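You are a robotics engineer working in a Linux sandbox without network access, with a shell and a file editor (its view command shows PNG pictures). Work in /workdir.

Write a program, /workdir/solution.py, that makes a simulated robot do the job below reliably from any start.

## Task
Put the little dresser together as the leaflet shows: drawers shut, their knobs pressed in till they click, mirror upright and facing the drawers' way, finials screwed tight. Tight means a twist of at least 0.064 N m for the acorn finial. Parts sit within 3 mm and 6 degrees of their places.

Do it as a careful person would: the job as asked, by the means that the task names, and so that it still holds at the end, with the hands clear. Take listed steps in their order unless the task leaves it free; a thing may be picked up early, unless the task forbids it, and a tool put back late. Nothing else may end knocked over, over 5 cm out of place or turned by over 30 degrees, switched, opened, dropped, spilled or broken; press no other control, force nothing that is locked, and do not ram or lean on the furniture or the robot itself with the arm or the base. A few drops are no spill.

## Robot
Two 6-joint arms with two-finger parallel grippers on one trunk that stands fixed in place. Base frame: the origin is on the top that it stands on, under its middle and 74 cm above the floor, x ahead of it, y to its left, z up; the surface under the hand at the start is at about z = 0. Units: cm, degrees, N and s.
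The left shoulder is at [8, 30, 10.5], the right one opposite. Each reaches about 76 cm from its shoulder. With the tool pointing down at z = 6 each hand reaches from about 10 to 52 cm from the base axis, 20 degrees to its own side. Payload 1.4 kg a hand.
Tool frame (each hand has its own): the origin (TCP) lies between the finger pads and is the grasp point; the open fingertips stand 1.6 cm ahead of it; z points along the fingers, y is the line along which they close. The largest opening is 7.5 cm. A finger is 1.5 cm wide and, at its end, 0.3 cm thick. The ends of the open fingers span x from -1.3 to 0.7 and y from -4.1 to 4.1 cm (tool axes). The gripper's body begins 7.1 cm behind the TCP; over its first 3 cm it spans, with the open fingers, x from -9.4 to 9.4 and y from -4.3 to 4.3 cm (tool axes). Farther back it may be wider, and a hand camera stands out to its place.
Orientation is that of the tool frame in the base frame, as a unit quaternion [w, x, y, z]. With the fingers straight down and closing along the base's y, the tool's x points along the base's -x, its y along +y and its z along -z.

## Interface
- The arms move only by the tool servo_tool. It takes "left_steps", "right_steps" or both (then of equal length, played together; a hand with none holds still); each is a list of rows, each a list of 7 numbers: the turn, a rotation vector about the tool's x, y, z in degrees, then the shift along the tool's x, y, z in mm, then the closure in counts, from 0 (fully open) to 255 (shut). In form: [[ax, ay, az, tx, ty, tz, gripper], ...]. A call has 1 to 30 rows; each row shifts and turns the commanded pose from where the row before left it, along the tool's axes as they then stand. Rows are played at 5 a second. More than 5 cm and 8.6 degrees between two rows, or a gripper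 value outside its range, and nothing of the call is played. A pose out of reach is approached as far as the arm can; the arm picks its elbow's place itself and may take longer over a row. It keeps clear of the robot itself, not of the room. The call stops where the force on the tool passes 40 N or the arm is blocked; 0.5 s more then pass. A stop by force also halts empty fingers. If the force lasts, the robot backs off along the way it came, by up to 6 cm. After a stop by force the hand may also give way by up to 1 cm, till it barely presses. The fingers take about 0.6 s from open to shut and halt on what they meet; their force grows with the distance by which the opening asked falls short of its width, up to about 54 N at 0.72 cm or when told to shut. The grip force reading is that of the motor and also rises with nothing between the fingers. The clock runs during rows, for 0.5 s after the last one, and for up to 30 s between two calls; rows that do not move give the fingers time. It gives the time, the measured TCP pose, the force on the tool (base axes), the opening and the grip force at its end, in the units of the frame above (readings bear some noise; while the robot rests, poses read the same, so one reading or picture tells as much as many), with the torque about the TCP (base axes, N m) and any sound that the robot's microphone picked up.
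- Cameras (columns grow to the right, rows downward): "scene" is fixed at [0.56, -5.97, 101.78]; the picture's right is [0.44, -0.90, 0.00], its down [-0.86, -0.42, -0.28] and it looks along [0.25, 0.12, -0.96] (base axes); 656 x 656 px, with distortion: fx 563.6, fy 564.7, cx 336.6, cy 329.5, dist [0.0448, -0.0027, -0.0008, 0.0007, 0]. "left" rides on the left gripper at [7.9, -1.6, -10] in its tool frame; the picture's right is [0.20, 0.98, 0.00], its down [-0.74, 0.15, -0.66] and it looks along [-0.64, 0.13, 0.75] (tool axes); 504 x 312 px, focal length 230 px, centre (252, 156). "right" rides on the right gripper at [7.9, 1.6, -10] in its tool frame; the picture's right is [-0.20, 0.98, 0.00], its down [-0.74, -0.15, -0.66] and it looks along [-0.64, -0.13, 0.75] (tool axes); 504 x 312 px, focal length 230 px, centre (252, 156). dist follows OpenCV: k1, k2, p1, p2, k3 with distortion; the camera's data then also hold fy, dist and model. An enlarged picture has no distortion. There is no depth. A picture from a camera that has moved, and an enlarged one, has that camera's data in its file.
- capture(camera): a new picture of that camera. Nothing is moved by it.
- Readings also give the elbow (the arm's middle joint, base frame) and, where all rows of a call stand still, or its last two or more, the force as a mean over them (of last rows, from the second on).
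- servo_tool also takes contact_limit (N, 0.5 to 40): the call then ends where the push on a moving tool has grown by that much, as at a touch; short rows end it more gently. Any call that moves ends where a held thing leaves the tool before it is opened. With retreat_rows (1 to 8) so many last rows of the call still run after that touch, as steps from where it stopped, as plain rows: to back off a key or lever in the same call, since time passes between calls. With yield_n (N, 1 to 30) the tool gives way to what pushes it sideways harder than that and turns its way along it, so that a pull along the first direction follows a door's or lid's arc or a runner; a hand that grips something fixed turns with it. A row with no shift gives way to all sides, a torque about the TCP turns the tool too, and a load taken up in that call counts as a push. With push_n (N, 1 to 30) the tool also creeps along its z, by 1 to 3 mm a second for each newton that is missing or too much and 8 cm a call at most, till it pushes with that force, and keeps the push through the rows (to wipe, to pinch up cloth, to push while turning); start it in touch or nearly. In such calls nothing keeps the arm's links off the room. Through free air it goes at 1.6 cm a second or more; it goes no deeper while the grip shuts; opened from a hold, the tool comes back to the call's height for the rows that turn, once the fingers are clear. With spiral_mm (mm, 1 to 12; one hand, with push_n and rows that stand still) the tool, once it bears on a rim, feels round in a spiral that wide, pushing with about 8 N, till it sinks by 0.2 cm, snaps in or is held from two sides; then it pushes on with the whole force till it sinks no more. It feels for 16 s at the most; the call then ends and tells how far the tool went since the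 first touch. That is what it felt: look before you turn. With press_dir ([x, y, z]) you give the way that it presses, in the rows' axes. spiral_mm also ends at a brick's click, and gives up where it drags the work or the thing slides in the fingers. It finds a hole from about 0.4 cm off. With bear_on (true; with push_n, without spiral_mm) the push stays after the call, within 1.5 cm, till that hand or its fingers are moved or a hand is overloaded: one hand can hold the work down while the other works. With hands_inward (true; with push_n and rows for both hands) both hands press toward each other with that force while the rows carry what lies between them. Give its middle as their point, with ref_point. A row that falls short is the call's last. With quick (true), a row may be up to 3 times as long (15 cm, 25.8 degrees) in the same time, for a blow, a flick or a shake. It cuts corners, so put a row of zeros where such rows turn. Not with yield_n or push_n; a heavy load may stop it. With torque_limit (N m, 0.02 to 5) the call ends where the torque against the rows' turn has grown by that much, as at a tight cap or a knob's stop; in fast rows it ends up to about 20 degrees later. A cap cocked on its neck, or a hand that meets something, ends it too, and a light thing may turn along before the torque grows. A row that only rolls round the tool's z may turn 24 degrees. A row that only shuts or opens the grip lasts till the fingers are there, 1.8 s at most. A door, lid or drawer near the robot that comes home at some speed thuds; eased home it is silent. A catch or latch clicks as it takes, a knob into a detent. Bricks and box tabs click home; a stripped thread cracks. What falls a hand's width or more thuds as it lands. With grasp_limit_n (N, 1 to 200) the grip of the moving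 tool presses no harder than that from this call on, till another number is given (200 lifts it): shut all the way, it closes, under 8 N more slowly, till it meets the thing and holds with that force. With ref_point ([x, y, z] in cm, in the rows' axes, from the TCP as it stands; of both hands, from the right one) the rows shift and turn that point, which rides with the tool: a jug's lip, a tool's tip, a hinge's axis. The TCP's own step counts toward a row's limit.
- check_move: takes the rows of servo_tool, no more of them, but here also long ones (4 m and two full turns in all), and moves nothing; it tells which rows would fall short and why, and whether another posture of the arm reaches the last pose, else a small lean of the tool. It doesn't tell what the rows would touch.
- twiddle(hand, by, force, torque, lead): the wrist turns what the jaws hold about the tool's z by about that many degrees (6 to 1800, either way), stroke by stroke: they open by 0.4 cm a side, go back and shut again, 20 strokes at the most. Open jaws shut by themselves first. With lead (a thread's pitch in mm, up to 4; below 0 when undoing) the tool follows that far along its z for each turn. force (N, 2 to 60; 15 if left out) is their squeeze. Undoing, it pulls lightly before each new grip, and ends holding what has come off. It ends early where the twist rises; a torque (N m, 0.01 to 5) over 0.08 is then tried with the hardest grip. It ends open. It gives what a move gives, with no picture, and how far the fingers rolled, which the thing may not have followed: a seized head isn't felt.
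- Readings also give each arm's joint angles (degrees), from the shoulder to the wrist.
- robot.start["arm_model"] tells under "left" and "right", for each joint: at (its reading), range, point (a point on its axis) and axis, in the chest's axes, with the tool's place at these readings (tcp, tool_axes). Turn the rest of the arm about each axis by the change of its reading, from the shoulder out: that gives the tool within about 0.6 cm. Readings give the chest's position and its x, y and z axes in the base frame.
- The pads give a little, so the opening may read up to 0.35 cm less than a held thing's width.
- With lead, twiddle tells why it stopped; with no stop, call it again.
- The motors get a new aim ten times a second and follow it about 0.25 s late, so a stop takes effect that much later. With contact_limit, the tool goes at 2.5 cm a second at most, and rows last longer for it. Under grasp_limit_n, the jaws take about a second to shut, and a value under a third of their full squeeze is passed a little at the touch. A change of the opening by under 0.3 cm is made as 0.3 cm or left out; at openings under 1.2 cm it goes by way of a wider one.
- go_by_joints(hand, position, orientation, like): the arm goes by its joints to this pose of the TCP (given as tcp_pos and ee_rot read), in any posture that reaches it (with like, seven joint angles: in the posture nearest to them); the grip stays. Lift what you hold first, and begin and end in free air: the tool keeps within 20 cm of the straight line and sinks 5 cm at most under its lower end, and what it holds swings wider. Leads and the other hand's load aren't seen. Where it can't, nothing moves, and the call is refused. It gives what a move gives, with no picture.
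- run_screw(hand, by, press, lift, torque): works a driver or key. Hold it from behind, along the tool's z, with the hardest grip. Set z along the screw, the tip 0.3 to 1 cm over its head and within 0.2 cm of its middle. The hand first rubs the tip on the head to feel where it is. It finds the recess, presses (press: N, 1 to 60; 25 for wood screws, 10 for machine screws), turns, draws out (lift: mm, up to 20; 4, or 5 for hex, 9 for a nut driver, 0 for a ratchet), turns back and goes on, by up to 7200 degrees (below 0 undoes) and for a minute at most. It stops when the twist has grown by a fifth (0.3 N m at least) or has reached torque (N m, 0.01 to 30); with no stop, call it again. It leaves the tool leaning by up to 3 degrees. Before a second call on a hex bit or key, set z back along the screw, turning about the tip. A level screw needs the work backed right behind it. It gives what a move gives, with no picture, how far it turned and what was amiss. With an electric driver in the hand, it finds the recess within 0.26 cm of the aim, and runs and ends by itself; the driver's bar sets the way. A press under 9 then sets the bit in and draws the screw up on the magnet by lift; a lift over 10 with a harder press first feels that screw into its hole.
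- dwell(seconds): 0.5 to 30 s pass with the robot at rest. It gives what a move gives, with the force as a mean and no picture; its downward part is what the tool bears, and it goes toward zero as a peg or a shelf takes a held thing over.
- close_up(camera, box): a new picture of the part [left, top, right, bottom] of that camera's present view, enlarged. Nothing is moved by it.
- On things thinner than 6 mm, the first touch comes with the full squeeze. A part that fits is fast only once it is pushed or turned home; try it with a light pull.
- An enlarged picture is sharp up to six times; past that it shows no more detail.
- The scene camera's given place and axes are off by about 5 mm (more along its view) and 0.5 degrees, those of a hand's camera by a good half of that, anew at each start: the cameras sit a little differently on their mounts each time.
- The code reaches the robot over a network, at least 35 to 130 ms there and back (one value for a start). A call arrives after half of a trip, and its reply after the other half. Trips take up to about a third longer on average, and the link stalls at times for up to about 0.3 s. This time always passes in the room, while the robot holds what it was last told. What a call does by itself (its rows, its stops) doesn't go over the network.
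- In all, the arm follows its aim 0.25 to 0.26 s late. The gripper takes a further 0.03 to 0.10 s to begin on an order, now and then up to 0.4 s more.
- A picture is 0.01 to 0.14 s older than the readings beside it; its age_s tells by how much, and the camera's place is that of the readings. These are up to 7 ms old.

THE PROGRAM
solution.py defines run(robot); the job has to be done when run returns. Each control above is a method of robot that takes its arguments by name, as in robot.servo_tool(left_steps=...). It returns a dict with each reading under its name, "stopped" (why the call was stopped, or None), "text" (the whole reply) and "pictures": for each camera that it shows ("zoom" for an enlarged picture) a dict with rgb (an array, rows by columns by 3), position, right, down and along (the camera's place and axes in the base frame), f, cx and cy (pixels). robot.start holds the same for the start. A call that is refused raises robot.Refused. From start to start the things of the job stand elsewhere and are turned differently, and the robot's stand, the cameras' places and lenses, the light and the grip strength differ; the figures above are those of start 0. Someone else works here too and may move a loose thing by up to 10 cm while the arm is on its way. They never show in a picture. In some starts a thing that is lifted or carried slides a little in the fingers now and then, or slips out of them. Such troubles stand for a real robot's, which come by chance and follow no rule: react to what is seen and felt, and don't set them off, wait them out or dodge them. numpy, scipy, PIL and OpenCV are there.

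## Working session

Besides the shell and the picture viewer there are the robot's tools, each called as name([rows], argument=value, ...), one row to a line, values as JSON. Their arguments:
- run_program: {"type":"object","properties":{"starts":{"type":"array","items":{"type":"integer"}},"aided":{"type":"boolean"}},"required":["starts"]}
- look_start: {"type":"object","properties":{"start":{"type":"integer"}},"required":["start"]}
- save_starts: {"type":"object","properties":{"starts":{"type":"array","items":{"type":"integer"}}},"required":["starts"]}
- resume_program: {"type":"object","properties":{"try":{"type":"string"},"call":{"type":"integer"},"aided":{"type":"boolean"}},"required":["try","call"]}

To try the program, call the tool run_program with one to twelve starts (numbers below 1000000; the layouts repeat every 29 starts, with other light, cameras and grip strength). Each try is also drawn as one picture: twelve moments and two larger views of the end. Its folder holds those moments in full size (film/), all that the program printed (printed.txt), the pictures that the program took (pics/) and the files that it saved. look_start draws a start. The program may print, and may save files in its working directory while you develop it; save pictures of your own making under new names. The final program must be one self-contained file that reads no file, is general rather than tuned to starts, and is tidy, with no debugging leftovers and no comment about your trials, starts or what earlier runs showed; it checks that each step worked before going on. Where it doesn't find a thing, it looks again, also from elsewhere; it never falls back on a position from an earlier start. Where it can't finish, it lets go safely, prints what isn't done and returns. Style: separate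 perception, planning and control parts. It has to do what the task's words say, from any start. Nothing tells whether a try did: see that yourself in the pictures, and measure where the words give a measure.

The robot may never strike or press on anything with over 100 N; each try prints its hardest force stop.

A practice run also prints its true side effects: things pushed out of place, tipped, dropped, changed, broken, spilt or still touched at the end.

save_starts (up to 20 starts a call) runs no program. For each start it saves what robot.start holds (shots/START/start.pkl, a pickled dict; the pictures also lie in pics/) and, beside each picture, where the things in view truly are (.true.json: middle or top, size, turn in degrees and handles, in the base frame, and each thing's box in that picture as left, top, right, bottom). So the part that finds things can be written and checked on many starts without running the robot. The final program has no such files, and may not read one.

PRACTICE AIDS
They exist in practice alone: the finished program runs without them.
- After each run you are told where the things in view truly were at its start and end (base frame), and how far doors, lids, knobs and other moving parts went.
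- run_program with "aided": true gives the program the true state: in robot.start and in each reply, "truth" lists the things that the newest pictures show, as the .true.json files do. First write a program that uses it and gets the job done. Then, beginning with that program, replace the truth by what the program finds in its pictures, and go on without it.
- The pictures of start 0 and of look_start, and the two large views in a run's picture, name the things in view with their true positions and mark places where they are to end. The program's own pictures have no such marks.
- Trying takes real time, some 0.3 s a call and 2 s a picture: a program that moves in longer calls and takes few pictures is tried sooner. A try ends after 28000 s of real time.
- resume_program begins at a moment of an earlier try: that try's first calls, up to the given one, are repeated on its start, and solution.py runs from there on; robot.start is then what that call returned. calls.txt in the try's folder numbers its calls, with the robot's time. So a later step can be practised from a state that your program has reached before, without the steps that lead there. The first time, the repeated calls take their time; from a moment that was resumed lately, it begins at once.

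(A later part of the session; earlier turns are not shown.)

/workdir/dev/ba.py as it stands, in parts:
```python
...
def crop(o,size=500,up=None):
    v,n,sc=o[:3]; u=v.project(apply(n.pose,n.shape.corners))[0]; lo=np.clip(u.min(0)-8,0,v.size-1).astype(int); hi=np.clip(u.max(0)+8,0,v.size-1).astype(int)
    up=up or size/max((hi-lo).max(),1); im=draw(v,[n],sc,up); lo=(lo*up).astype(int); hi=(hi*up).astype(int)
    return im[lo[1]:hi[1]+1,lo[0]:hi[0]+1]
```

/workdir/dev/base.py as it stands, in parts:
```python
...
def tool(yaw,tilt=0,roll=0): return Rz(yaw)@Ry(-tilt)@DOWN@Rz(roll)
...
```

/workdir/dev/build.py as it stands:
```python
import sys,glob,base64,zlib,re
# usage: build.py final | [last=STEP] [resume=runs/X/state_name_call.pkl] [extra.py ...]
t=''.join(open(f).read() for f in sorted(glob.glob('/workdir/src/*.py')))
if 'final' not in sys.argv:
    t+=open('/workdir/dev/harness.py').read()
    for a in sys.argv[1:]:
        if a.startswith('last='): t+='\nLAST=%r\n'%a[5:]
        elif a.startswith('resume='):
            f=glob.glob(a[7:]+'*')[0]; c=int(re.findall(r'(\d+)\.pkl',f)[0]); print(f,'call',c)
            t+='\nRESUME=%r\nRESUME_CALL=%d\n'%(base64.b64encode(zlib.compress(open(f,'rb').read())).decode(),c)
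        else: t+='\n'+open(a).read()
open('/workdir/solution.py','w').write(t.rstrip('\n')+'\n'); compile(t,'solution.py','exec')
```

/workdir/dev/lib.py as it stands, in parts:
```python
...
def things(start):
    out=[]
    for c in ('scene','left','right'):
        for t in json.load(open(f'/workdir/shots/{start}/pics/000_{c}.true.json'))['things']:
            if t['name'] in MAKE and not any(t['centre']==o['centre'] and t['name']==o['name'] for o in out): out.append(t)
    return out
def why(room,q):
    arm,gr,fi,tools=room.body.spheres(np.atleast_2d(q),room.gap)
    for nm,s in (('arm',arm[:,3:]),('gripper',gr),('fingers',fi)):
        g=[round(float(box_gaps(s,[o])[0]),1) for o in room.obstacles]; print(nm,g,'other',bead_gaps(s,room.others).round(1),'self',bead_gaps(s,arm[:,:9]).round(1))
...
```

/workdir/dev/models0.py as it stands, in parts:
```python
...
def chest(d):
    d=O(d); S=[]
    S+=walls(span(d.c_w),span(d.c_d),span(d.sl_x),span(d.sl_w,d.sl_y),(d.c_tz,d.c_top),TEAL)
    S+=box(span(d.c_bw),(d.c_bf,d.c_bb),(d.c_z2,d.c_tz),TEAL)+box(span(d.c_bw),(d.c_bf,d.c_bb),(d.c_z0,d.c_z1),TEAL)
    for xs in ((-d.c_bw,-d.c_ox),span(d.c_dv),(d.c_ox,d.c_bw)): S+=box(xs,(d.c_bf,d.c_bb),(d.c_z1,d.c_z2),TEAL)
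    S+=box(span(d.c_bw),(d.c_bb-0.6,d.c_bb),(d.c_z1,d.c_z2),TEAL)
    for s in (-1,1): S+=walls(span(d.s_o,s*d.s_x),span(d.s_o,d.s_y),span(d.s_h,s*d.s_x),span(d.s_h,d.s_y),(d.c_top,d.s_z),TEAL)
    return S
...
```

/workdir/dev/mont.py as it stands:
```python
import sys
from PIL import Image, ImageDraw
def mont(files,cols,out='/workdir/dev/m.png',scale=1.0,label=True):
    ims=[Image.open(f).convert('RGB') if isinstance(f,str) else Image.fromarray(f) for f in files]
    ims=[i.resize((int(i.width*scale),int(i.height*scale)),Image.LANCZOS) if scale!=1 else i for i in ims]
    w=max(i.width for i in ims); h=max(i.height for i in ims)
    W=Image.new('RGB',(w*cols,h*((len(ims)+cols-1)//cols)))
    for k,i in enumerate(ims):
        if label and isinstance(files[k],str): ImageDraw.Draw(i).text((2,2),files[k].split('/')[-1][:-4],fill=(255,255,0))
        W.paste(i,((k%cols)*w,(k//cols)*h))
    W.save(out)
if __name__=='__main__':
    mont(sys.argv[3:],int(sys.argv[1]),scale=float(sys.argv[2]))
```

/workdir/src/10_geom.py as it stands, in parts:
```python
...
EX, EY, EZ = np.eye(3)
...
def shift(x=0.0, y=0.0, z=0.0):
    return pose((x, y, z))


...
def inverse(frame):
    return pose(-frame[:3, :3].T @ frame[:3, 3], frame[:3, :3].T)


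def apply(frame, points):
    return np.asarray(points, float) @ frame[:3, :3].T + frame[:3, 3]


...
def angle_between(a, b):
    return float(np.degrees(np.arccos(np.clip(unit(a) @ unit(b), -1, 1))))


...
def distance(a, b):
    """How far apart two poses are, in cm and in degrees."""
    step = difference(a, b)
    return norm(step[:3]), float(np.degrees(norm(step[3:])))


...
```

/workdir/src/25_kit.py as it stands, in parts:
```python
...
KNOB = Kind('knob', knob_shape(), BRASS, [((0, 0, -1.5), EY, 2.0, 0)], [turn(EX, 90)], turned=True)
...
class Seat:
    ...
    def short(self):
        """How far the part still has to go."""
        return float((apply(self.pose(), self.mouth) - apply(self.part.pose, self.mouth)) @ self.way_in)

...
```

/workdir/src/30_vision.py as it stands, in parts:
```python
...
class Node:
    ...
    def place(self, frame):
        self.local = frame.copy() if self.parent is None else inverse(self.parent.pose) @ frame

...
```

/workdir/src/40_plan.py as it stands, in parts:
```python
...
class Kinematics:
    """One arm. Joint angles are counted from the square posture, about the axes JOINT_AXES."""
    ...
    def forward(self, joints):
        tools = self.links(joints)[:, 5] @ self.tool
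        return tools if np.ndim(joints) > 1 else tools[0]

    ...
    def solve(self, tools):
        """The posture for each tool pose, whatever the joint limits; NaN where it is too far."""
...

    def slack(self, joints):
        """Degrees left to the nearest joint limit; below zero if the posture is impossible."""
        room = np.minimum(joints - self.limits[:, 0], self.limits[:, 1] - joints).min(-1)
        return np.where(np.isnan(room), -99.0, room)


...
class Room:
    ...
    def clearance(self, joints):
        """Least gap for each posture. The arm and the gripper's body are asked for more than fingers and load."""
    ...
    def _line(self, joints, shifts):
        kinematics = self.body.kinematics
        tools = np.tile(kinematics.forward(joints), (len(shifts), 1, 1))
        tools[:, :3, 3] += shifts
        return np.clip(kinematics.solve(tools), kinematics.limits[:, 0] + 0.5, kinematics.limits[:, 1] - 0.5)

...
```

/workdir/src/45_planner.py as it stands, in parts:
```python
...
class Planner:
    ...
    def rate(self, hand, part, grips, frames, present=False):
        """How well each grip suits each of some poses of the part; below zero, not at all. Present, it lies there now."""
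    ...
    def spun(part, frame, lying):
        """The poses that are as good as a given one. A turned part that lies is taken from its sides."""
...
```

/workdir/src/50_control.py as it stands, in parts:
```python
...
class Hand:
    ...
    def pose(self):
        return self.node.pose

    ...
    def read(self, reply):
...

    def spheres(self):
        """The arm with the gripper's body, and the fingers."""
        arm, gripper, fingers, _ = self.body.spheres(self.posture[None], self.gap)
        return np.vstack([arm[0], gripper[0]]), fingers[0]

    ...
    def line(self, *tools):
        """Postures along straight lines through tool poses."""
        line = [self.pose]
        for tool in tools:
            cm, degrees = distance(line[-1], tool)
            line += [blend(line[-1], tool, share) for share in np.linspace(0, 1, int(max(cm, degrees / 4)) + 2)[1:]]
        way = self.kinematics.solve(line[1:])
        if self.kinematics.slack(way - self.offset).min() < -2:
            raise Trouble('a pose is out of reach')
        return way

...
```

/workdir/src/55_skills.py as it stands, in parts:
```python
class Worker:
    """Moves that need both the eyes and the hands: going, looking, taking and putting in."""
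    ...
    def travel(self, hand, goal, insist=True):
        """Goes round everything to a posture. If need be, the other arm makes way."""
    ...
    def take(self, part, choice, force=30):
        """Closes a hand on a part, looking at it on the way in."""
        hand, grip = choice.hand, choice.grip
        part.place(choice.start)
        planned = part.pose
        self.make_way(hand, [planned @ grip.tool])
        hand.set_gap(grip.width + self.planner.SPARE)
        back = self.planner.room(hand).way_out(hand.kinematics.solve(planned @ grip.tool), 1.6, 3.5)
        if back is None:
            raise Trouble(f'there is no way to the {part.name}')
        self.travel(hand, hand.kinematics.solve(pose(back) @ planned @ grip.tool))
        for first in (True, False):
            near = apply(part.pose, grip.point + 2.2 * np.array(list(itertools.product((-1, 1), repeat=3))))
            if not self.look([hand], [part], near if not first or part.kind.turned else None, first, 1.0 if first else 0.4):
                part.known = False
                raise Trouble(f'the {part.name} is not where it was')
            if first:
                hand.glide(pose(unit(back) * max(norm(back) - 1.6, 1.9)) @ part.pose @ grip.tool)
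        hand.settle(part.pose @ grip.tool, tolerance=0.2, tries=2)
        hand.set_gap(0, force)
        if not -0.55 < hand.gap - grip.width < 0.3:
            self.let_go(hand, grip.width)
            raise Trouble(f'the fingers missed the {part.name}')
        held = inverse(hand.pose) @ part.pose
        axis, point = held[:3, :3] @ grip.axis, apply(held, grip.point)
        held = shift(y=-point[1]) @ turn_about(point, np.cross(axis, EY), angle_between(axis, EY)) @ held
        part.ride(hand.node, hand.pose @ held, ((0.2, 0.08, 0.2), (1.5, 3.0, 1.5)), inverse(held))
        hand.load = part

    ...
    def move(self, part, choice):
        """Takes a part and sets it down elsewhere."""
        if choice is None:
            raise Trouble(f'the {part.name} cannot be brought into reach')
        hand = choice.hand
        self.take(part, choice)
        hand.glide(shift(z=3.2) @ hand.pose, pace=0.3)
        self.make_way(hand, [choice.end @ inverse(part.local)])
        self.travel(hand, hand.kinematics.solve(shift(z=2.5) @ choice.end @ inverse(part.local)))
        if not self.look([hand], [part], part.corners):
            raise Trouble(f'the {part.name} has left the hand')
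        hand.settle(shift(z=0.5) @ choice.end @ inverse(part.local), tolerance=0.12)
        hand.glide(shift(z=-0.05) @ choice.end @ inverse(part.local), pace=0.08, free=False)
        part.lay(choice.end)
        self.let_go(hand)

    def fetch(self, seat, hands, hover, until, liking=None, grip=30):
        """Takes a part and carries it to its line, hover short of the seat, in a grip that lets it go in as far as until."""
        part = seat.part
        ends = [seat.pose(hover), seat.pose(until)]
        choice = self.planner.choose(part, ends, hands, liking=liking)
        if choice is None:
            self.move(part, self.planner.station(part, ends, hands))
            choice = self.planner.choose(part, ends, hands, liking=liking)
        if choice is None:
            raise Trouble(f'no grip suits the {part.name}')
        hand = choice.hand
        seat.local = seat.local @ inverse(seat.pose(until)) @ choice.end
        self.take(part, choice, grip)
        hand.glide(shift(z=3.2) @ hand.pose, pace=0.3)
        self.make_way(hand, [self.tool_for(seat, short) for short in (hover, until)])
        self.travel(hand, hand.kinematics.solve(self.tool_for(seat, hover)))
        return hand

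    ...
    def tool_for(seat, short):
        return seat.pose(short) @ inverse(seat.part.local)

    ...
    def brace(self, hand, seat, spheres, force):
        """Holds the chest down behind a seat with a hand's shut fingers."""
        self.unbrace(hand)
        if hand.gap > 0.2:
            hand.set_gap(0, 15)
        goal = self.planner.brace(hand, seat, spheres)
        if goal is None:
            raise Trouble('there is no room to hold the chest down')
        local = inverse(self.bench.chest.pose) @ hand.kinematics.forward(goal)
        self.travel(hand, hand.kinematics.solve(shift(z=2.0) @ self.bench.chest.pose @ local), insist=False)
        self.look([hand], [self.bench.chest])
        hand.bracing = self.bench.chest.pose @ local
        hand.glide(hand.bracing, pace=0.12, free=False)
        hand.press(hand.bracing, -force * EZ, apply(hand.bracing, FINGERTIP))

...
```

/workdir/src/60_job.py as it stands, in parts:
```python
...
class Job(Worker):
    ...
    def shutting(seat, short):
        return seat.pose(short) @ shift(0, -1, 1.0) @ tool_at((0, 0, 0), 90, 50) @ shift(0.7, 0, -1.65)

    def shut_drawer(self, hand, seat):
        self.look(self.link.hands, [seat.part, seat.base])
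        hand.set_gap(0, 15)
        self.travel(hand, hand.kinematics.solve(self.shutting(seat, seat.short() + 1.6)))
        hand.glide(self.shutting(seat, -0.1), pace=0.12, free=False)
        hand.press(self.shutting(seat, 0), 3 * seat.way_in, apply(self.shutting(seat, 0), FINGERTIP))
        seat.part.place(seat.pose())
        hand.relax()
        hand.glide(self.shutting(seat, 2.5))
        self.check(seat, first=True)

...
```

```bash
cd /workdir/dev; for s in 6 14 15; do python3 mock.py -v $s 2>&1 | grep -v "glide\|check\|\^\|~" | cut -c1-200 | tail -16; done; python3 - <<'E'
from lib import *
st=pickle.load(open('/workdir/shots/9/start.pkl','rb')); k=Kinematics(st['arm_model']['left'],np.array(st['chest position'])); print(k.limits.T,k.points,k.tool[:3,3])
for s in (6,9,14,15): print(s,[ (t['centre'],t['yaw']) for t in things(s) if 'knob' in t['name'] or 'chest' in t['name']])
E
```

```text
    try: return _take(self,part,choice,*a,**k)
  File "/workdir/dev/harness.py", line 34, in <lambda>
    old = getattr(cls, name); setattr(cls, name, lambda self, *a, **k: f(old, self, *a, **k))
  File "/workdir/dev/harness.py", line 102, in _
    return old(self, part, choice, *a, **k)
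  File "/workdir/src/55_skills.py", line 68, in take
  File "/workdir/dev/harness.py", line 34, in <lambda>
    old = getattr(cls, name); setattr(cls, name, lambda self, *a, **k: f(old, self, *a, **k))
  File "/workdir/dev/harness.py", line 81, in _
    q = self.posture; old(self, *tools, **k); goal = self.kinematics.solve(tools[-1])
    self.follow(self.line(*tools), pace, free)
  File "/workdir/src/50_control.py", line 255, in line
    raise Trouble('a pose is out of reach')
lib.Trouble: a pose is out of reach

[99 258s] end pics 47 cpu 8 wall 8
    try: return _take(self,part,choice,*a,**k)
  File "/workdir/dev/harness.py", line 34, in <lambda>
    old = getattr(cls, name); setattr(cls, name, lambda self, *a, **k: f(old, self, *a, **k))
  File "/workdir/dev/harness.py", line 102, in _
    return old(self, part, choice, *a, **k)
  File "/workdir/src/55_skills.py", line 68, in take
  File "/workdir/dev/harness.py", line 34, in <lambda>
    old = getattr(cls, name); setattr(cls, name, lambda self, *a, **k: f(old, self, *a, **k))
  File "/workdir/dev/harness.py", line 81, in _
    q = self.posture; old(self, *tools, **k); goal = self.kinematics.solve(tools[-1])
    self.follow(self.line(*tools), pace, free)
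  File "/workdir/src/50_control.py", line 255, in line
    raise Trouble('a pose is out of reach')
lib.Trouble: a pose is out of reach

[96 246s] end pics 47 cpu 4 wall 4
[10 24s] Traceback (most recent call last):
  File "/workdir/dev/harness.py", line 123, in run
    try: job.attempt(name, step) if hasattr(job, 'attempt') else step()
  File "/workdir/src/60_job.py", line 29, in set_chest
    self.let_go(hand)
  File "/workdir/src/55_skills.py", line 88, in let_go
  File "/workdir/dev/harness.py", line 34, in <lambda>
    old = getattr(cls, name); setattr(cls, name, lambda self, *a, **k: f(old, self, *a, **k))
  File "/workdir/dev/harness.py", line 81, in _
    q = self.posture; old(self, *tools, **k); goal = self.kinematics.solve(tools[-1])
    self.follow(self.line(*tools), pace, free)
  File "/workdir/src/50_control.py", line 255, in line
    raise Trouble('a pose is out of reach')
lib.Trouble: a pose is out of reach

[10 24s] end pics 2 cpu 0 wall 0
[[-173.  -88.  -88. -178.  -88. -118.]
 [ 148.  118.   85.   -2.   88.  118.]] [[ 5.99 30.01  6.41]
 [ 7.99 30.01 10.5 ]
 [ 7.99 30.01 36.9 ]
 [32.49 30.01 42.9 ]
 [32.49 30.01 35.5 ]
 [32.49 30.01 31.97]] [28.09 30.01 18.87]
6 [([31.1, 4.0, 4.9], 142.0), ([22.3, 37.0, 2.4], -90.0), ([30.3, 37.0, 2.4], -90.0)]
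9 [([32.8, 7.7, 4.9], 179.0), ([26.7, 36.9, 2.4], -93.0), ([34.7, 36.5, 2.4], -93.0)]
14 [([26.4, 10.9, 4.9], -168.0), ([22.3, 37.0, 2.4], -90.0), ([30.3, 37.0, 2.4], -90.0)]
15 [([27.8, 0.0, 4.9], 166.0), ([21.3, 37.2, 2.4], -89.0)]
```

```bash
cd /workdir; python3 - <<'E'
def sub(f,a,b,n=1):
    s=open(f).read(); assert s.count(a)>=1,(f,a); assert n!=1 or s.count(a)==1,(f,a,s.count(a)); open(f,'w').write(s.replace(a,b))
f='src/40_plan.py'
sub(f,'''    def slack(self, joints):''','''    def nearest(self, tools, spare=2.0):
        """Postures within the joint limits for some tool poses. Where need be, the tool leans to keep its place."""
        tools = np.array(tools)
        for _ in range(4):
            wanted = self.solve(tools)
            joints = np.clip(wanted, self.limits[:, 0] + spare, self.limits[:, 1] - spare)
            if not (np.abs(joints - wanted) > 0.1).any():
                break
            tools[:, :3, :3] = self.forward(joints)[:, :3, :3]
        return joints

    def slack(self, joints):''')
sub(f,"return np.clip(kinematics.solve(tools), kinematics.limits[:, 0] + 0.5, kinematics.limits[:, 1] - 0.5)","return kinematics.nearest(tools)")
sub('src/50_control.py','''        way = self.kinematics.solve(line[1:])
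        if self.kinematics.slack(way - self.offset).min() < -2:
            raise''','''        way = self.kinematics.nearest(line[1:], self.offset)
        if not distance(np.nan_to_num(self.kinematics.forward(way[-1])) if np.isfinite(way).all() else np.eye(4), tools[-1])[0] < 1.5:
            raise''')
sub('src/50_control.py',"if not distance(np.nan_to_num(self.kinematics.forward(way[-1])) if np.isfinite(way).all() else np.eye(4), tools[-1])[0] < 1.5:","if not np.isfinite(way).all() or distance(self.kinematics.forward(way[-1]), tools[-1])[0] > 1.5:")
sub(f,"def nearest(self, tools, spare=2.0):","def nearest(self, tools, offset=0.0):")
sub(f,"self.limits[:, 0] + spare, self.limits[:, 1] - spare)","self.limits[:, 0] + offset + 1.5, self.limits[:, 1] + offset - 1.5)")
f='src/55_skills.py'
sub(f,"self.travel(hand, hand.kinematics.solve(pose(back) @ planned @ grip.tool))","self.travel(hand, hand.reach(pose(back) @ planned @ grip.tool))")
sub(f,"hand.kinematics.solve(shift(z=2.5) @ choice.end @ inverse(part.local))","hand.reach(shift(z=2.5) @ choice.end @ inverse(part.local))")
sub(f,"hand.kinematics.solve(self.tool_for(seat, hover))","hand.reach(self.tool_for(seat, hover))")
sub(f,"hand.kinematics.solve(shift(z=2.0) @ self.bench.chest.pose @ local)","hand.reach(shift(z=2.0) @ self.bench.chest.pose @ local)")
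sub('src/60_job.py',"hand.kinematics.solve(self.shutting(seat, seat.short() + 1.6))","hand.reach(self.shutting(seat, seat.short() + 1.6))")
sub('src/50_control.py','''    def spheres(self):''','''    def reach(self, tool):
        """The posture for a pose of the tool, or the nearest that the joints allow."""
        return self.kinematics.nearest([tool], self.offset)[0]

    def spheres(self):''')
E
cd dev; python3 mock.py 6 7 8 14 15 16 18| cut -c1-200; cat > y1.py <<'E'
_f=Worker.fetch
def fetch(self,seat,hands,hover,until,**k):
    p=seat.part
    if p.kind is KNOB:
        P=self.planner; h=hands[0]; print(seat.pose()[:3,3],[f.middle for f in self.bench.finials])
        for nm,fr in (('start',P.spun(p,p.pose,True)),('hover',P.spun(p,seat.pose(hover),False)),('end',P.spun(p,seat.pose(until),False))):
            r=P.rate(h,p,p.kind.grips,fr,nm=='start'); print(nm,[(int(round(angle_between(g.tool[:3,2],EZ))),round(float(apply(inverse(g.tool),g.point)[2]),1),int(np.sign(g.tool[2,0]))) for g,x in zip(p.kind.grips,r.max(1)) if x>0])
    return _f(self,seat,hands,hover,until,**k)
Worker.fetch=fetch
E
python3 mock.py y1.py 9
```

```text
6 [121 314s] end pics 59 cpu 9 wall 9
7 [129 320s] end pics 62 cpu 9 wall 9
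8 [120 307s] end pics 59 cpu 9 wall 9
14 [119 307s] end pics 59 cpu 4 wall 4
15 [121 314s] end pics 59 cpu 7 wall 7
16 [119 295s] end pics 59 cpu 9 wall 9
18 [119 298s] end pics 59 cpu 8 wall 8
9 [26.35  2.24  4.57] [array([ 21.8 , -23.7 ,   1.84]), array([31.4 , -8.1 ,  1.84])]
start [(40, 0.7, -1), (40, 1.0, -1), (45, 0.3, -1), (45, 0.7, -1), (45, 1.1, -1), (50, 0.3, -1), (50, 0.7, -1), (50, 1.1, -1), (55, 0.3, -1), (55, 0.7, -1), (55, 1.1, -1), (60, 0.3, -1), (60, 0.7, -1), (60, 1.1, -1), (65, 0.3, -1), (65, 0.7, -1), (65, 1.1, -1), (70, 0.3, -1), (70, 0.7, -1), (70, 1.0, -1), (75, 0.3, -1), (75, 0.7, -1), (75, 1.1, -1), (80, 0.3, -1), (80, 0.7, -1), (80, 1.0, -1), (85, 0.3, -1), (85, 0.7, -1), (85, 1.1, -1), (90, 0.3, -1), (90, 0.7, -1), (90, 1.1, -1), (95, 0.3, -1), (95, 0.7, -1), (95, 1.0, -1), (100, 0.3, -1), (100, 0.7, -1), (100, 1.1, -1), (105, 0.3, -1), (105, 0.7, -1), (105, 1.1, -1)]
hover [(90, 0.3, 1), (90, 0.7, 1), (90, 1.1, 1), (85, 0.3, 1), (85, 0.7, 1), (85, 1.1, 1), (80, 0.3, 1), (80, 0.7, 1), (80, 1.0, 1), (75, 0.3, 1), (75, 0.7, 1), (75, 1.1, 1), (70, 0.3, 1), (70, 0.7, 1), (70, 1.1, 1), (65, 0.3, 1), (65, 0.7, 1), (65, 1.1, 1), (60, 0.3, 1), (60, 0.7, 1), (60, 1.0, 1), (55, 0.3, 1), (55, 0.7, 1), (55, 1.0, 1), (50, 0.3, 1), (50, 0.7, 1), (50, 1.0, 1), (55, 0.3, -1), (60, 0.3, -1), (60, 0.7, -1), (60, 1.1, -1), (65, 0.3, -1), (65, 0.7, -1), (65, 1.1, -1), (70, 0.3, -1), (70, 0.7, -1), (70, 1.0, -1), (75, 0.3, -1), (75, 0.7, -1), (75, 1.1, -1), (80, 0.3, -1), (80, 0.7, -1), (80, 1.0, -1), (85, 0.3, -1), (85, 0.7, -1), (85, 1.1, -1), (90, 0.7, -1), (90, 1.1, -1)]
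end [(75, 0.3, 1), (75, 0.7, 1), (75, 1.1, 1), (70, 0.3, 1), (70, 0.7, 1), (70, 1.1, 1), (65, 0.3, 1), (65, 0.7, 1), (65, 1.1, 1), (60, 0.3, 1), (60, 0.7, 1), (60, 1.0, 1), (55, 0.3, 1), (55, 0.7, 1), (55, 1.0, 1), (50, 0.3, 1), (50, 0.7, 1), (50, 1.0, 1), (45, 0.3, 1), (45, 0.7, 1), (45, 1.1, 1), (15, 0.3, -1), (15, 0.7, -1), (15, 1.1, -1), (20, 0.3, -1), (20, 0.7, -1), (20, 1.1, -1), (25, 0.3, -1), (25, 0.7, -1), (25, 1.0, -1), (30, 0.3, -1), (30, 0.7, -1), (30, 1.1, -1), (35, 0.3, -1), (35, 0.7, -1), (35, 1.1, -1), (40, 0.3, -1), (40, 0.7, -1), (40, 1.0, -1), (45, 0.3, -1), (45, 0.7, -1), (45, 1.1, -1), (50, 0.7, -1), (50, 1.1, -1), (55, 0.7, -1), (55, 1.1, -1), (60, 1.1, -1)]
[70 177s] FAILED knob0 Trouble('the knob cannot be brought into reach')
[70 177s] end pics 33 cpu 3 wall 3
```

```bash
cd /workdir/dev; cat > y1.py <<'E'
_f=Worker.fetch
def fetch(self,seat,hands,hover,until,**k):
    p=seat.part
    if p.kind is KNOB:
        P=self.planner; h=hands[0]; g=[g for g in p.kind.grips if abs(angle_between(g.tool[:3,2],EZ)-45)<1 and g.tool[2,0]<0][0]
        room=P.room(h,3.4,alone=True,without=[p])
        for fr in P.spun(p,seat.pose(hover),False):
            t=fr@g.tool; q=h.kinematics.solve(t)
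            if t[2,2]<-0.5: print(t[:3,3],t[:3,2],q.round(0),room.clearance(q)); why(room,q)
    return _f(self,seat,hands,hover,until,**k)
Worker.fetch=fetch
E
python3 mock.py y1.py 9
```

```text
9 [21.68  2.74  4.66] [ 0.67 -0.42 -0.61] [-68. -19.  63. -91.  27.  63.] [-0.6]
arm [2.5, 2.5, 2.5, 2.5, 2.5, 2.5, 2.5, 2.5, 2.5, 2.5, 2.5, 2.5, 2.5] other [30.5] self [-7.4]
gripper [-0.3, 2.5, 2.5, 2.5, 2.5, 2.5, 2.5, 2.5, 2.5, 2.5, 2.5, 2.5, 2.5] other [26.6] self [13.1]
fingers [2.4, 2.5, 1.8, 2.5, 2.5, 2.5, 2.5, 2.5, 2.5, 2.5, 2.5, 2.5, 2.5] other [28.2] self [18.6]
[21.68  2.72  4.67] [ 0.69 -0.25 -0.68] [-72. -11.  51. -74.  35.  62.] [-0.65]
arm [2.5, 2.5, 2.5, 2.5, 2.5, 2.5, 2.5, 2.5, 2.5, 2.5, 2.5, 2.5, 2.5] other [26.2] self [-7.4]
gripper [-0.4, 2.5, 2.5, 2.5, 2.5, 2.5, 2.5, 2.5, 2.5, 2.5, 2.5, 2.5, 2.5] other [26.] self [15.9]
fingers [2.5, 2.5, 2.1, 2.5, 2.5, 2.5, 2.5, 2.5, 2.5, 2.5, 2.5, 2.5, 2.5] other [27.] self [19.]
[21.67  2.69  4.68] [ 0.7  -0.07 -0.71] [-75.  -0.  38. -57.  41.  62.] [-0.7]
arm [2.5, 2.5, 2.5, 2.5, 2.5, 2.5, 2.5, 2.5, 2.5, 2.5, 2.5, 2.5, 2.5] other [21.4] self [-7.4]
gripper [-0.4, 2.5, 2.5, 2.5, 2.5, 2.5, 2.5, 2.5, 2.5, 2.5, 2.5, 2.5, 2.5] other [25.1] self [18.3]
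fingers [2.5, 2.5, 2.5, 2.5, 2.5, 2.5, 2.5, 2.5, 2.5, 2.5, 2.5, 2.5, 2.5] other [26.] self [19.7]
[21.67  2.66  4.67] [ 0.72  0.11 -0.68] [-78.  12.  25. -41.  47.  64.] [-0.73]
arm [2.5, 2.5, 2.5, 2.5, 2.5, 2.5, 2.5, 2.5, 2.5, 2.5, 2.5, 2.5, 2.5] other [16.5] self [-7.4]
gripper [-0.4, 2.5, 2.5, 2.5, 2.5, 2.5, 2.5, 2.5, 2.5, 2.5, 2.5, 2.5, 2.5] other [23.1] self [19.6]
fingers [2.5, 2.5, 2.1, 2.5, 2.5, 2.5, 2.5, 2.5, 2.5, 2.5, 2.5, 2.5, 2.5] other [25.2] self [20.5]
[21.67  2.64  4.66] [ 0.74  0.28 -0.61] [-79.  25.  12. -23.  51.  68.] [-0.75]
arm [2.5, 2.5, 2.5, 2.5, 2.5, 2.5, 2.5, 2.5, 2.5, 2.5, 2.5, 2.5, 2.5] other [12.] self [-7.4]
gripper [-0.5, 2.5, 2.5, 2.5, 2.5, 2.5, 2.5, 2.5, 2.5, 2.5, 2.5, 2.5, 2.5] other [20.] self [19.7]
fingers [2.4, 2.5, 1.8, 2.5, 2.5, 2.5, 2.5, 2.5, 2.5, 2.5, 2.5, 2.5, 2.5] other [23.8] self [20.9]
[70 177s] FAILED knob0 Trouble('the knob cannot be brought into reach')
[70 177s] end pics 33 cpu 2 wall 2
```

```bash
cd /workdir/dev; ls ../runs/017_start0/film; python3 - <<'E'
from lib import *
a=Image.open('/workdir/shots/0/pics/000_scene.png').convert('RGB').crop((200,420,380,600)).resize((540,540),Image.BICUBIC)
b=Image.open('/workdir/runs/017_start0/p095_right.png').convert('RGB'); c=Image.open('/workdir/runs/013_start0/p067_left.png').convert('RGB')
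mont([np.array(a),np.array(b),np.array(c)],3)
E
```

```text
00_86s.png
01_92s.png
02_98s.png
03_105s.png
04_112s.png
05_118s.png
06_125s.png
07_132s.png
08_143s.png
09_155s.png
10_165s.png
11_166s.png
```

View /workdir/dev/m.png

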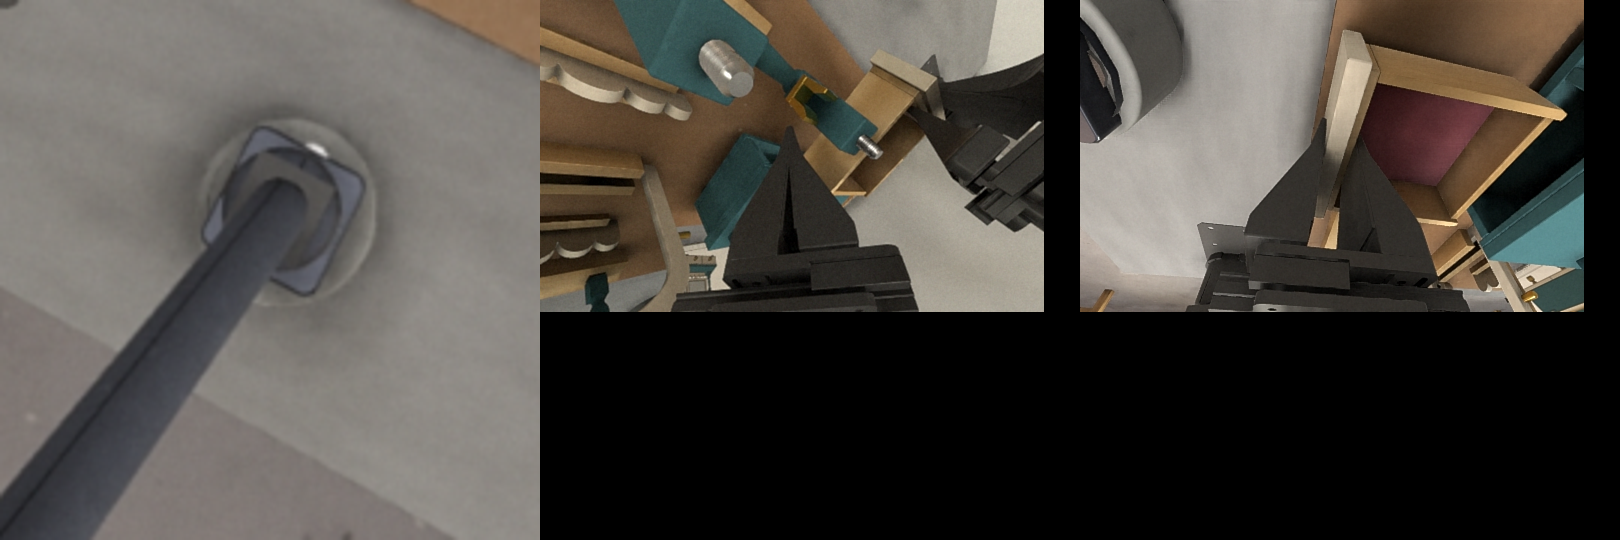

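```bash
cd /workdir; python3 dev/build.py
```

```text
(no output)
```

run_program(starts=[0,5,13])

```text
start 0: the program ran to its end; ended at 152 s after 82 calls; force stops 0; side effects: none; picture: runs/018_start0/film.png
truly, at the start (base frame, cm): little teal chest middle [26.8, 3.8, 4.9], turned -90.0 degrees; little drawer middle [21.5, 24.2, 2.8], turned -90.0 degrees; little drawer middle [35.0, 24.3, 2.8], turned -90.0 degrees; scalloped rail middle [26.4, -19.7, 2.4], turned -90.0 degrees; mirror post middle [19.3, -14.3, 8.4], turned -90.0 degrees; mirror post middle [19.4, -20.3, 8.4], turned 90.0 degrees; arched mirror middle [34.4, -19.7, 7.8], turned -90.0 degrees; brass drawer knob middle [20.7, 35.3, 2.4], turned -90.0 degrees; brass drawer knob middle [28.7, 35.3, 2.4], turned -90.0 degrees; acorn finial middle [16.5, -26.1, 1.8], turned 158.0 degrees; acorn finial middle [29.7, -29.8, 1.8], turned 124.0 degrees; yellow t-shirt middle [58.9, 20.6, 3.5], its own corners (two of the hem, then the upper outer ends) [[61.3, 14.6, 0.1], [56.6, 19.7, 0.1], [60.0, 31.2, 0.1], [62.8, 23.0, 0.1]], the middle of its top edge [61.0, 22.2, 7.7], 17% lying open; dresser leaflet middle [58.4, -11.0, 13.3], turned -90.0 degrees; dresser project board middle [28.7, 3.8, 1.4], turned -90.0 degrees
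truly, at the end (base frame, cm): little teal chest middle [32.8, 3.8, 4.9], turned -90.0 degrees; little drawer middle [27.5, -1.4, 4.6], turned -92.0 degrees; little drawer middle [35.0, 24.3, 2.8], turned -90.0 degrees; scalloped rail middle [26.4, -19.7, 2.4], turned -90.0 degrees; mirror post middle [19.4, -14.3, 8.4], turned -90.0 degrees; mirror post middle [19.4, -20.3, 8.4], turned 90.0 degrees; arched mirror middle [34.4, -19.7, 7.8], turned -90.0 degrees; brass drawer knob middle [20.8, 35.2, 2.4], turned -90.0 degrees; brass drawer knob middle [28.8, 35.3, 2.4], turned -90.0 degrees; acorn finial middle [16.6, -26.2, 1.8], turned 158.0 degrees; acorn finial middle [29.7, -29.8, 1.8], turned 124.0 degrees; dresser project board middle [28.7, 3.8, 1.4], turned -90.0 degrees; dresser leaflet middle [58.4, -11.0, 13.3], turned -90.0 degrees
[81 152s] FAILED drawer0 Trouble('go_by_joints was refused: it found no way there; nothing moved')
[81 152s] end pics 26 cpu 18 wall 305

start 5: the program ran to its end; ended at 103 s after 53 calls; force stops 0; side effects: mini drawer0 is still touched; mini chest is still touched; picture: runs/018_start5/film.png
truly, at the start (base frame, cm): little teal chest middle [31.2, 1.8, 4.9], turned -84.0 degrees; little drawer middle [28.0, 20.3, 2.8], turned -92.0 degrees; little drawer middle [41.5, 19.9, 2.8], turned -92.0 degrees; scalloped rail middle [31.3, -23.7, 2.4], turned -92.0 degrees; mirror post middle [24.4, -18.1, 8.4], turned -92.0 degrees; mirror post middle [23.4, -23.6, 8.3], turned 88.0 degrees; arched mirror middle [39.3, -24.0, 7.8], turned -92.0 degrees; brass drawer knob middle [27.8, 31.4, 2.4], turned -92.0 degrees; brass drawer knob middle [35.7, 31.2, 2.4], turned -92.0 degrees; acorn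 finial middle [17.8, -29.3, 1.3], turned -119.0 degrees; acorn finial middle [30.7, -37.2, 1.3], turned -106.0 degrees; yellow t-shirt middle [63.9, 15.6, 3.5], its own corners (two of the hem, then the upper outer ends) [[66.3, 9.6, 0.1], [61.6, 14.7, 0.1], [65.0, 26.2, 0.1], [67.8, 18.0, 0.1]], the middle of its top edge [66.0, 17.2, 7.7], 17% lying open; dresser project board middle [34.5, -0.4, 1.4], turned -92.0 degrees; dresser leaflet middle [63.0, -14.7, 13.3], turned -89.0 degrees; armchair leaflet middle [49.5, -26.6, -21.2], turned 0.0 degrees
truly, at the end (base frame, cm): little teal chest middle [26.7, 0.5, 4.9], turned -51.0 degrees; little drawer middle [25.4, -7.2, 4.6], turned -52.0 degrees; little drawer middle [41.5, 19.9, 2.8], turned -92.0 degrees; scalloped rail middle [31.3, -23.7, 2.4], turned -92.0 degrees; mirror post middle [24.5, -18.1, 8.4], turned -92.0 degrees; mirror post middle [23.4, -23.6, 8.3], turned 88.0 degrees; arched mirror middle [39.3, -24.0, 7.8], turned -92.0 degrees; brass drawer knob middle [27.8, 31.4, 2.4], turned -92.0 degrees; brass drawer knob middle [35.7, 31.2, 2.4], turned -92.0 degrees; acorn finial middle [17.8, -29.3, 1.3], turned -115.0 degrees; acorn finial middle [30.7, -37.2, 1.3], turned -106.0 degrees; dresser project board middle [34.5, -0.4, 1.4], turned -92.0 degrees; dresser leaflet middle [63.0, -14.7, 13.3], turned -89.0 degrees; yellow t-shirt middle [63.9, 15.6, 3.5], its own corners (two of the hem, then the upper outer ends) [[66.3, 9.6, 0.1], [61.6, 14.7, 0.1], [65.0, 26.2, 0.1], [67.8, 18.0, 0.1]], the middle of its top edge [66.0, 17.2, 7.7], 17% lying open
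[53 103s] FAILED drawer0 Trouble('a move was stopped: stopped in row 10 (left hand): the held thing left the tool; the commanded pose is now the measured one')
[53 103s] end pics 18 cpu 16 wall 223

start 13: the program ran to its end; ended at 252 s after 142 calls; force stops 0; side effects: none; picture: runs/018_start13/film.png
truly, at the start (base frame, cm): little teal chest middle [30.6, 7.6, 4.9], turned -144.0 degrees; little drawer middle [23.9, 26.7, 2.8], turned -91.0 degrees; little drawer middle [37.4, 26.5, 2.8], turned -91.0 degrees; scalloped rail middle [28.0, -17.4, 2.4], turned -91.0 degrees; mirror post middle [21.1, -11.8, 8.4], turned -91.0 degrees; mirror post middle [21.0, -17.8, 8.4], turned 89.0 degrees; arched mirror middle [36.0, -17.5, 7.8], turned -91.0 degrees; brass drawer knob middle [23.4, 37.7, 2.4], turned -91.0 degrees; brass drawer knob middle [31.4, 37.6, 2.4], turned -91.0 degrees; acorn finial middle [13.7, -21.2, 1.2], turned -34.0 degrees; acorn finial middle [23.9, -32.9, 1.2], turned -109.0 degrees; yellow t-shirt middle [58.9, 20.6, 3.5], its own corners (two of the hem, then the upper outer ends) [[61.3, 14.6, 0.1], [56.6, 19.7, 0.1], [60.0, 31.2, 0.1], [62.8, 23.0, 0.1]], the middle of its top edge [61.0, 22.2, 7.7], 17% lying open; dresser leaflet middle [57.4, -10.7, 13.3], turned -90.0 degrees; dresser project board middle [30.7, 6.1, 1.4], turned -91.0 degrees
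truly, at the end (base frame, cm): little teal chest middle [33.3, 6.4, 4.9], turned -92.0 degrees; little drawer middle [31.4, 1.2, 4.6], turned -91.0 degrees; little drawer middle [32.1, 11.7, 4.6], turned -92.0 degrees; scalloped rail middle [28.0, -17.4, 2.4], turned -91.0 degrees; mirror post middle [21.1, -11.8, 8.4], turned -91.0 degrees; arched mirror middle [36.0, -17.4, 7.8], turned -91.0 degrees; brass drawer knob middle [23.4, 37.7, 2.4], turned -91.0 degrees; brass drawer knob middle [31.4, 37.6, 2.4], turned -91.0 degrees; acorn finial middle [13.7, -21.2, 1.2], turned -34.0 degrees; acorn finial middle [23.9, -32.9, 1.2], turned -109.0 degrees; dresser project board middle [30.8, 6.1, 1.4], turned -91.0 degrees; yellow t-shirt middle [58.9, 20.6, 3.5], its own corners (two of the hem, then the upper outer ends) [[61.3, 14.6, 0.1], [56.6, 19.7, 0.1], [60.0, 31.2, 0.1], [62.8, 23.0, 0.1]], the middle of its top edge [61.0, 22.2, 7.7], 17% lying open; dresser leaflet middle [57.4, -10.7, 13.3], turned -90.0 degrees
[142 252s] FAILED knob0 Trouble('the knob is not where it was')
[142 252s] end pics 48 cpu 20 wall 462
```

```bash
cd /workdir && ls && ls dev src runs && wc -l src/*.py
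```

```text
dev
pics
runs
shots
solution.py
src
start0
dev:
D.json
ba.py
ba2.py
base.py
build.py
e1.py
e2.py
e3.py
harness.py
j0.pkl
j16.pkl
kin.py
lib.py
m.png
m2.png
mock.py
models0.py
mont.py
ov.py
src_old
t1.py
t10.py
t11.py
t12.py
t13.py
t2.py
t3.py
t4.py
t5.py
t6.py
t7.py
t8.py
t9.py
x1.py
x2.py
x3.py
y1.py

runs:
002_start1
003_start0
004_start19
005_start0
006_start19
007_start0
007_start17
007_start19
008_start0
008_start16
009_start0
009_start16
010_start0
010_start16
011_start0
012_start0
012_start7
013_start0
014_start0
015_start0
016_start0
017_start0
018_start0
018_start13
018_start5

src:
00_head.py
10_geom.py
20_shapes.py
25_kit.py
30_vision.py
35_bench.py
40_plan.py
45_planner.py
50_control.py
55_skills.py
60_job.py
    13 src/00_head.py
   179 src/10_geom.py
    95 src/20_shapes.py
    99 src/25_kit.py
   385 src/30_vision.py
   192 src/35_bench.py
   301 src/40_plan.py
   209 src/45_planner.py
   298 src/50_control.py
   194 src/55_skills.py
   100 src/60_job.py
  2065 total
```

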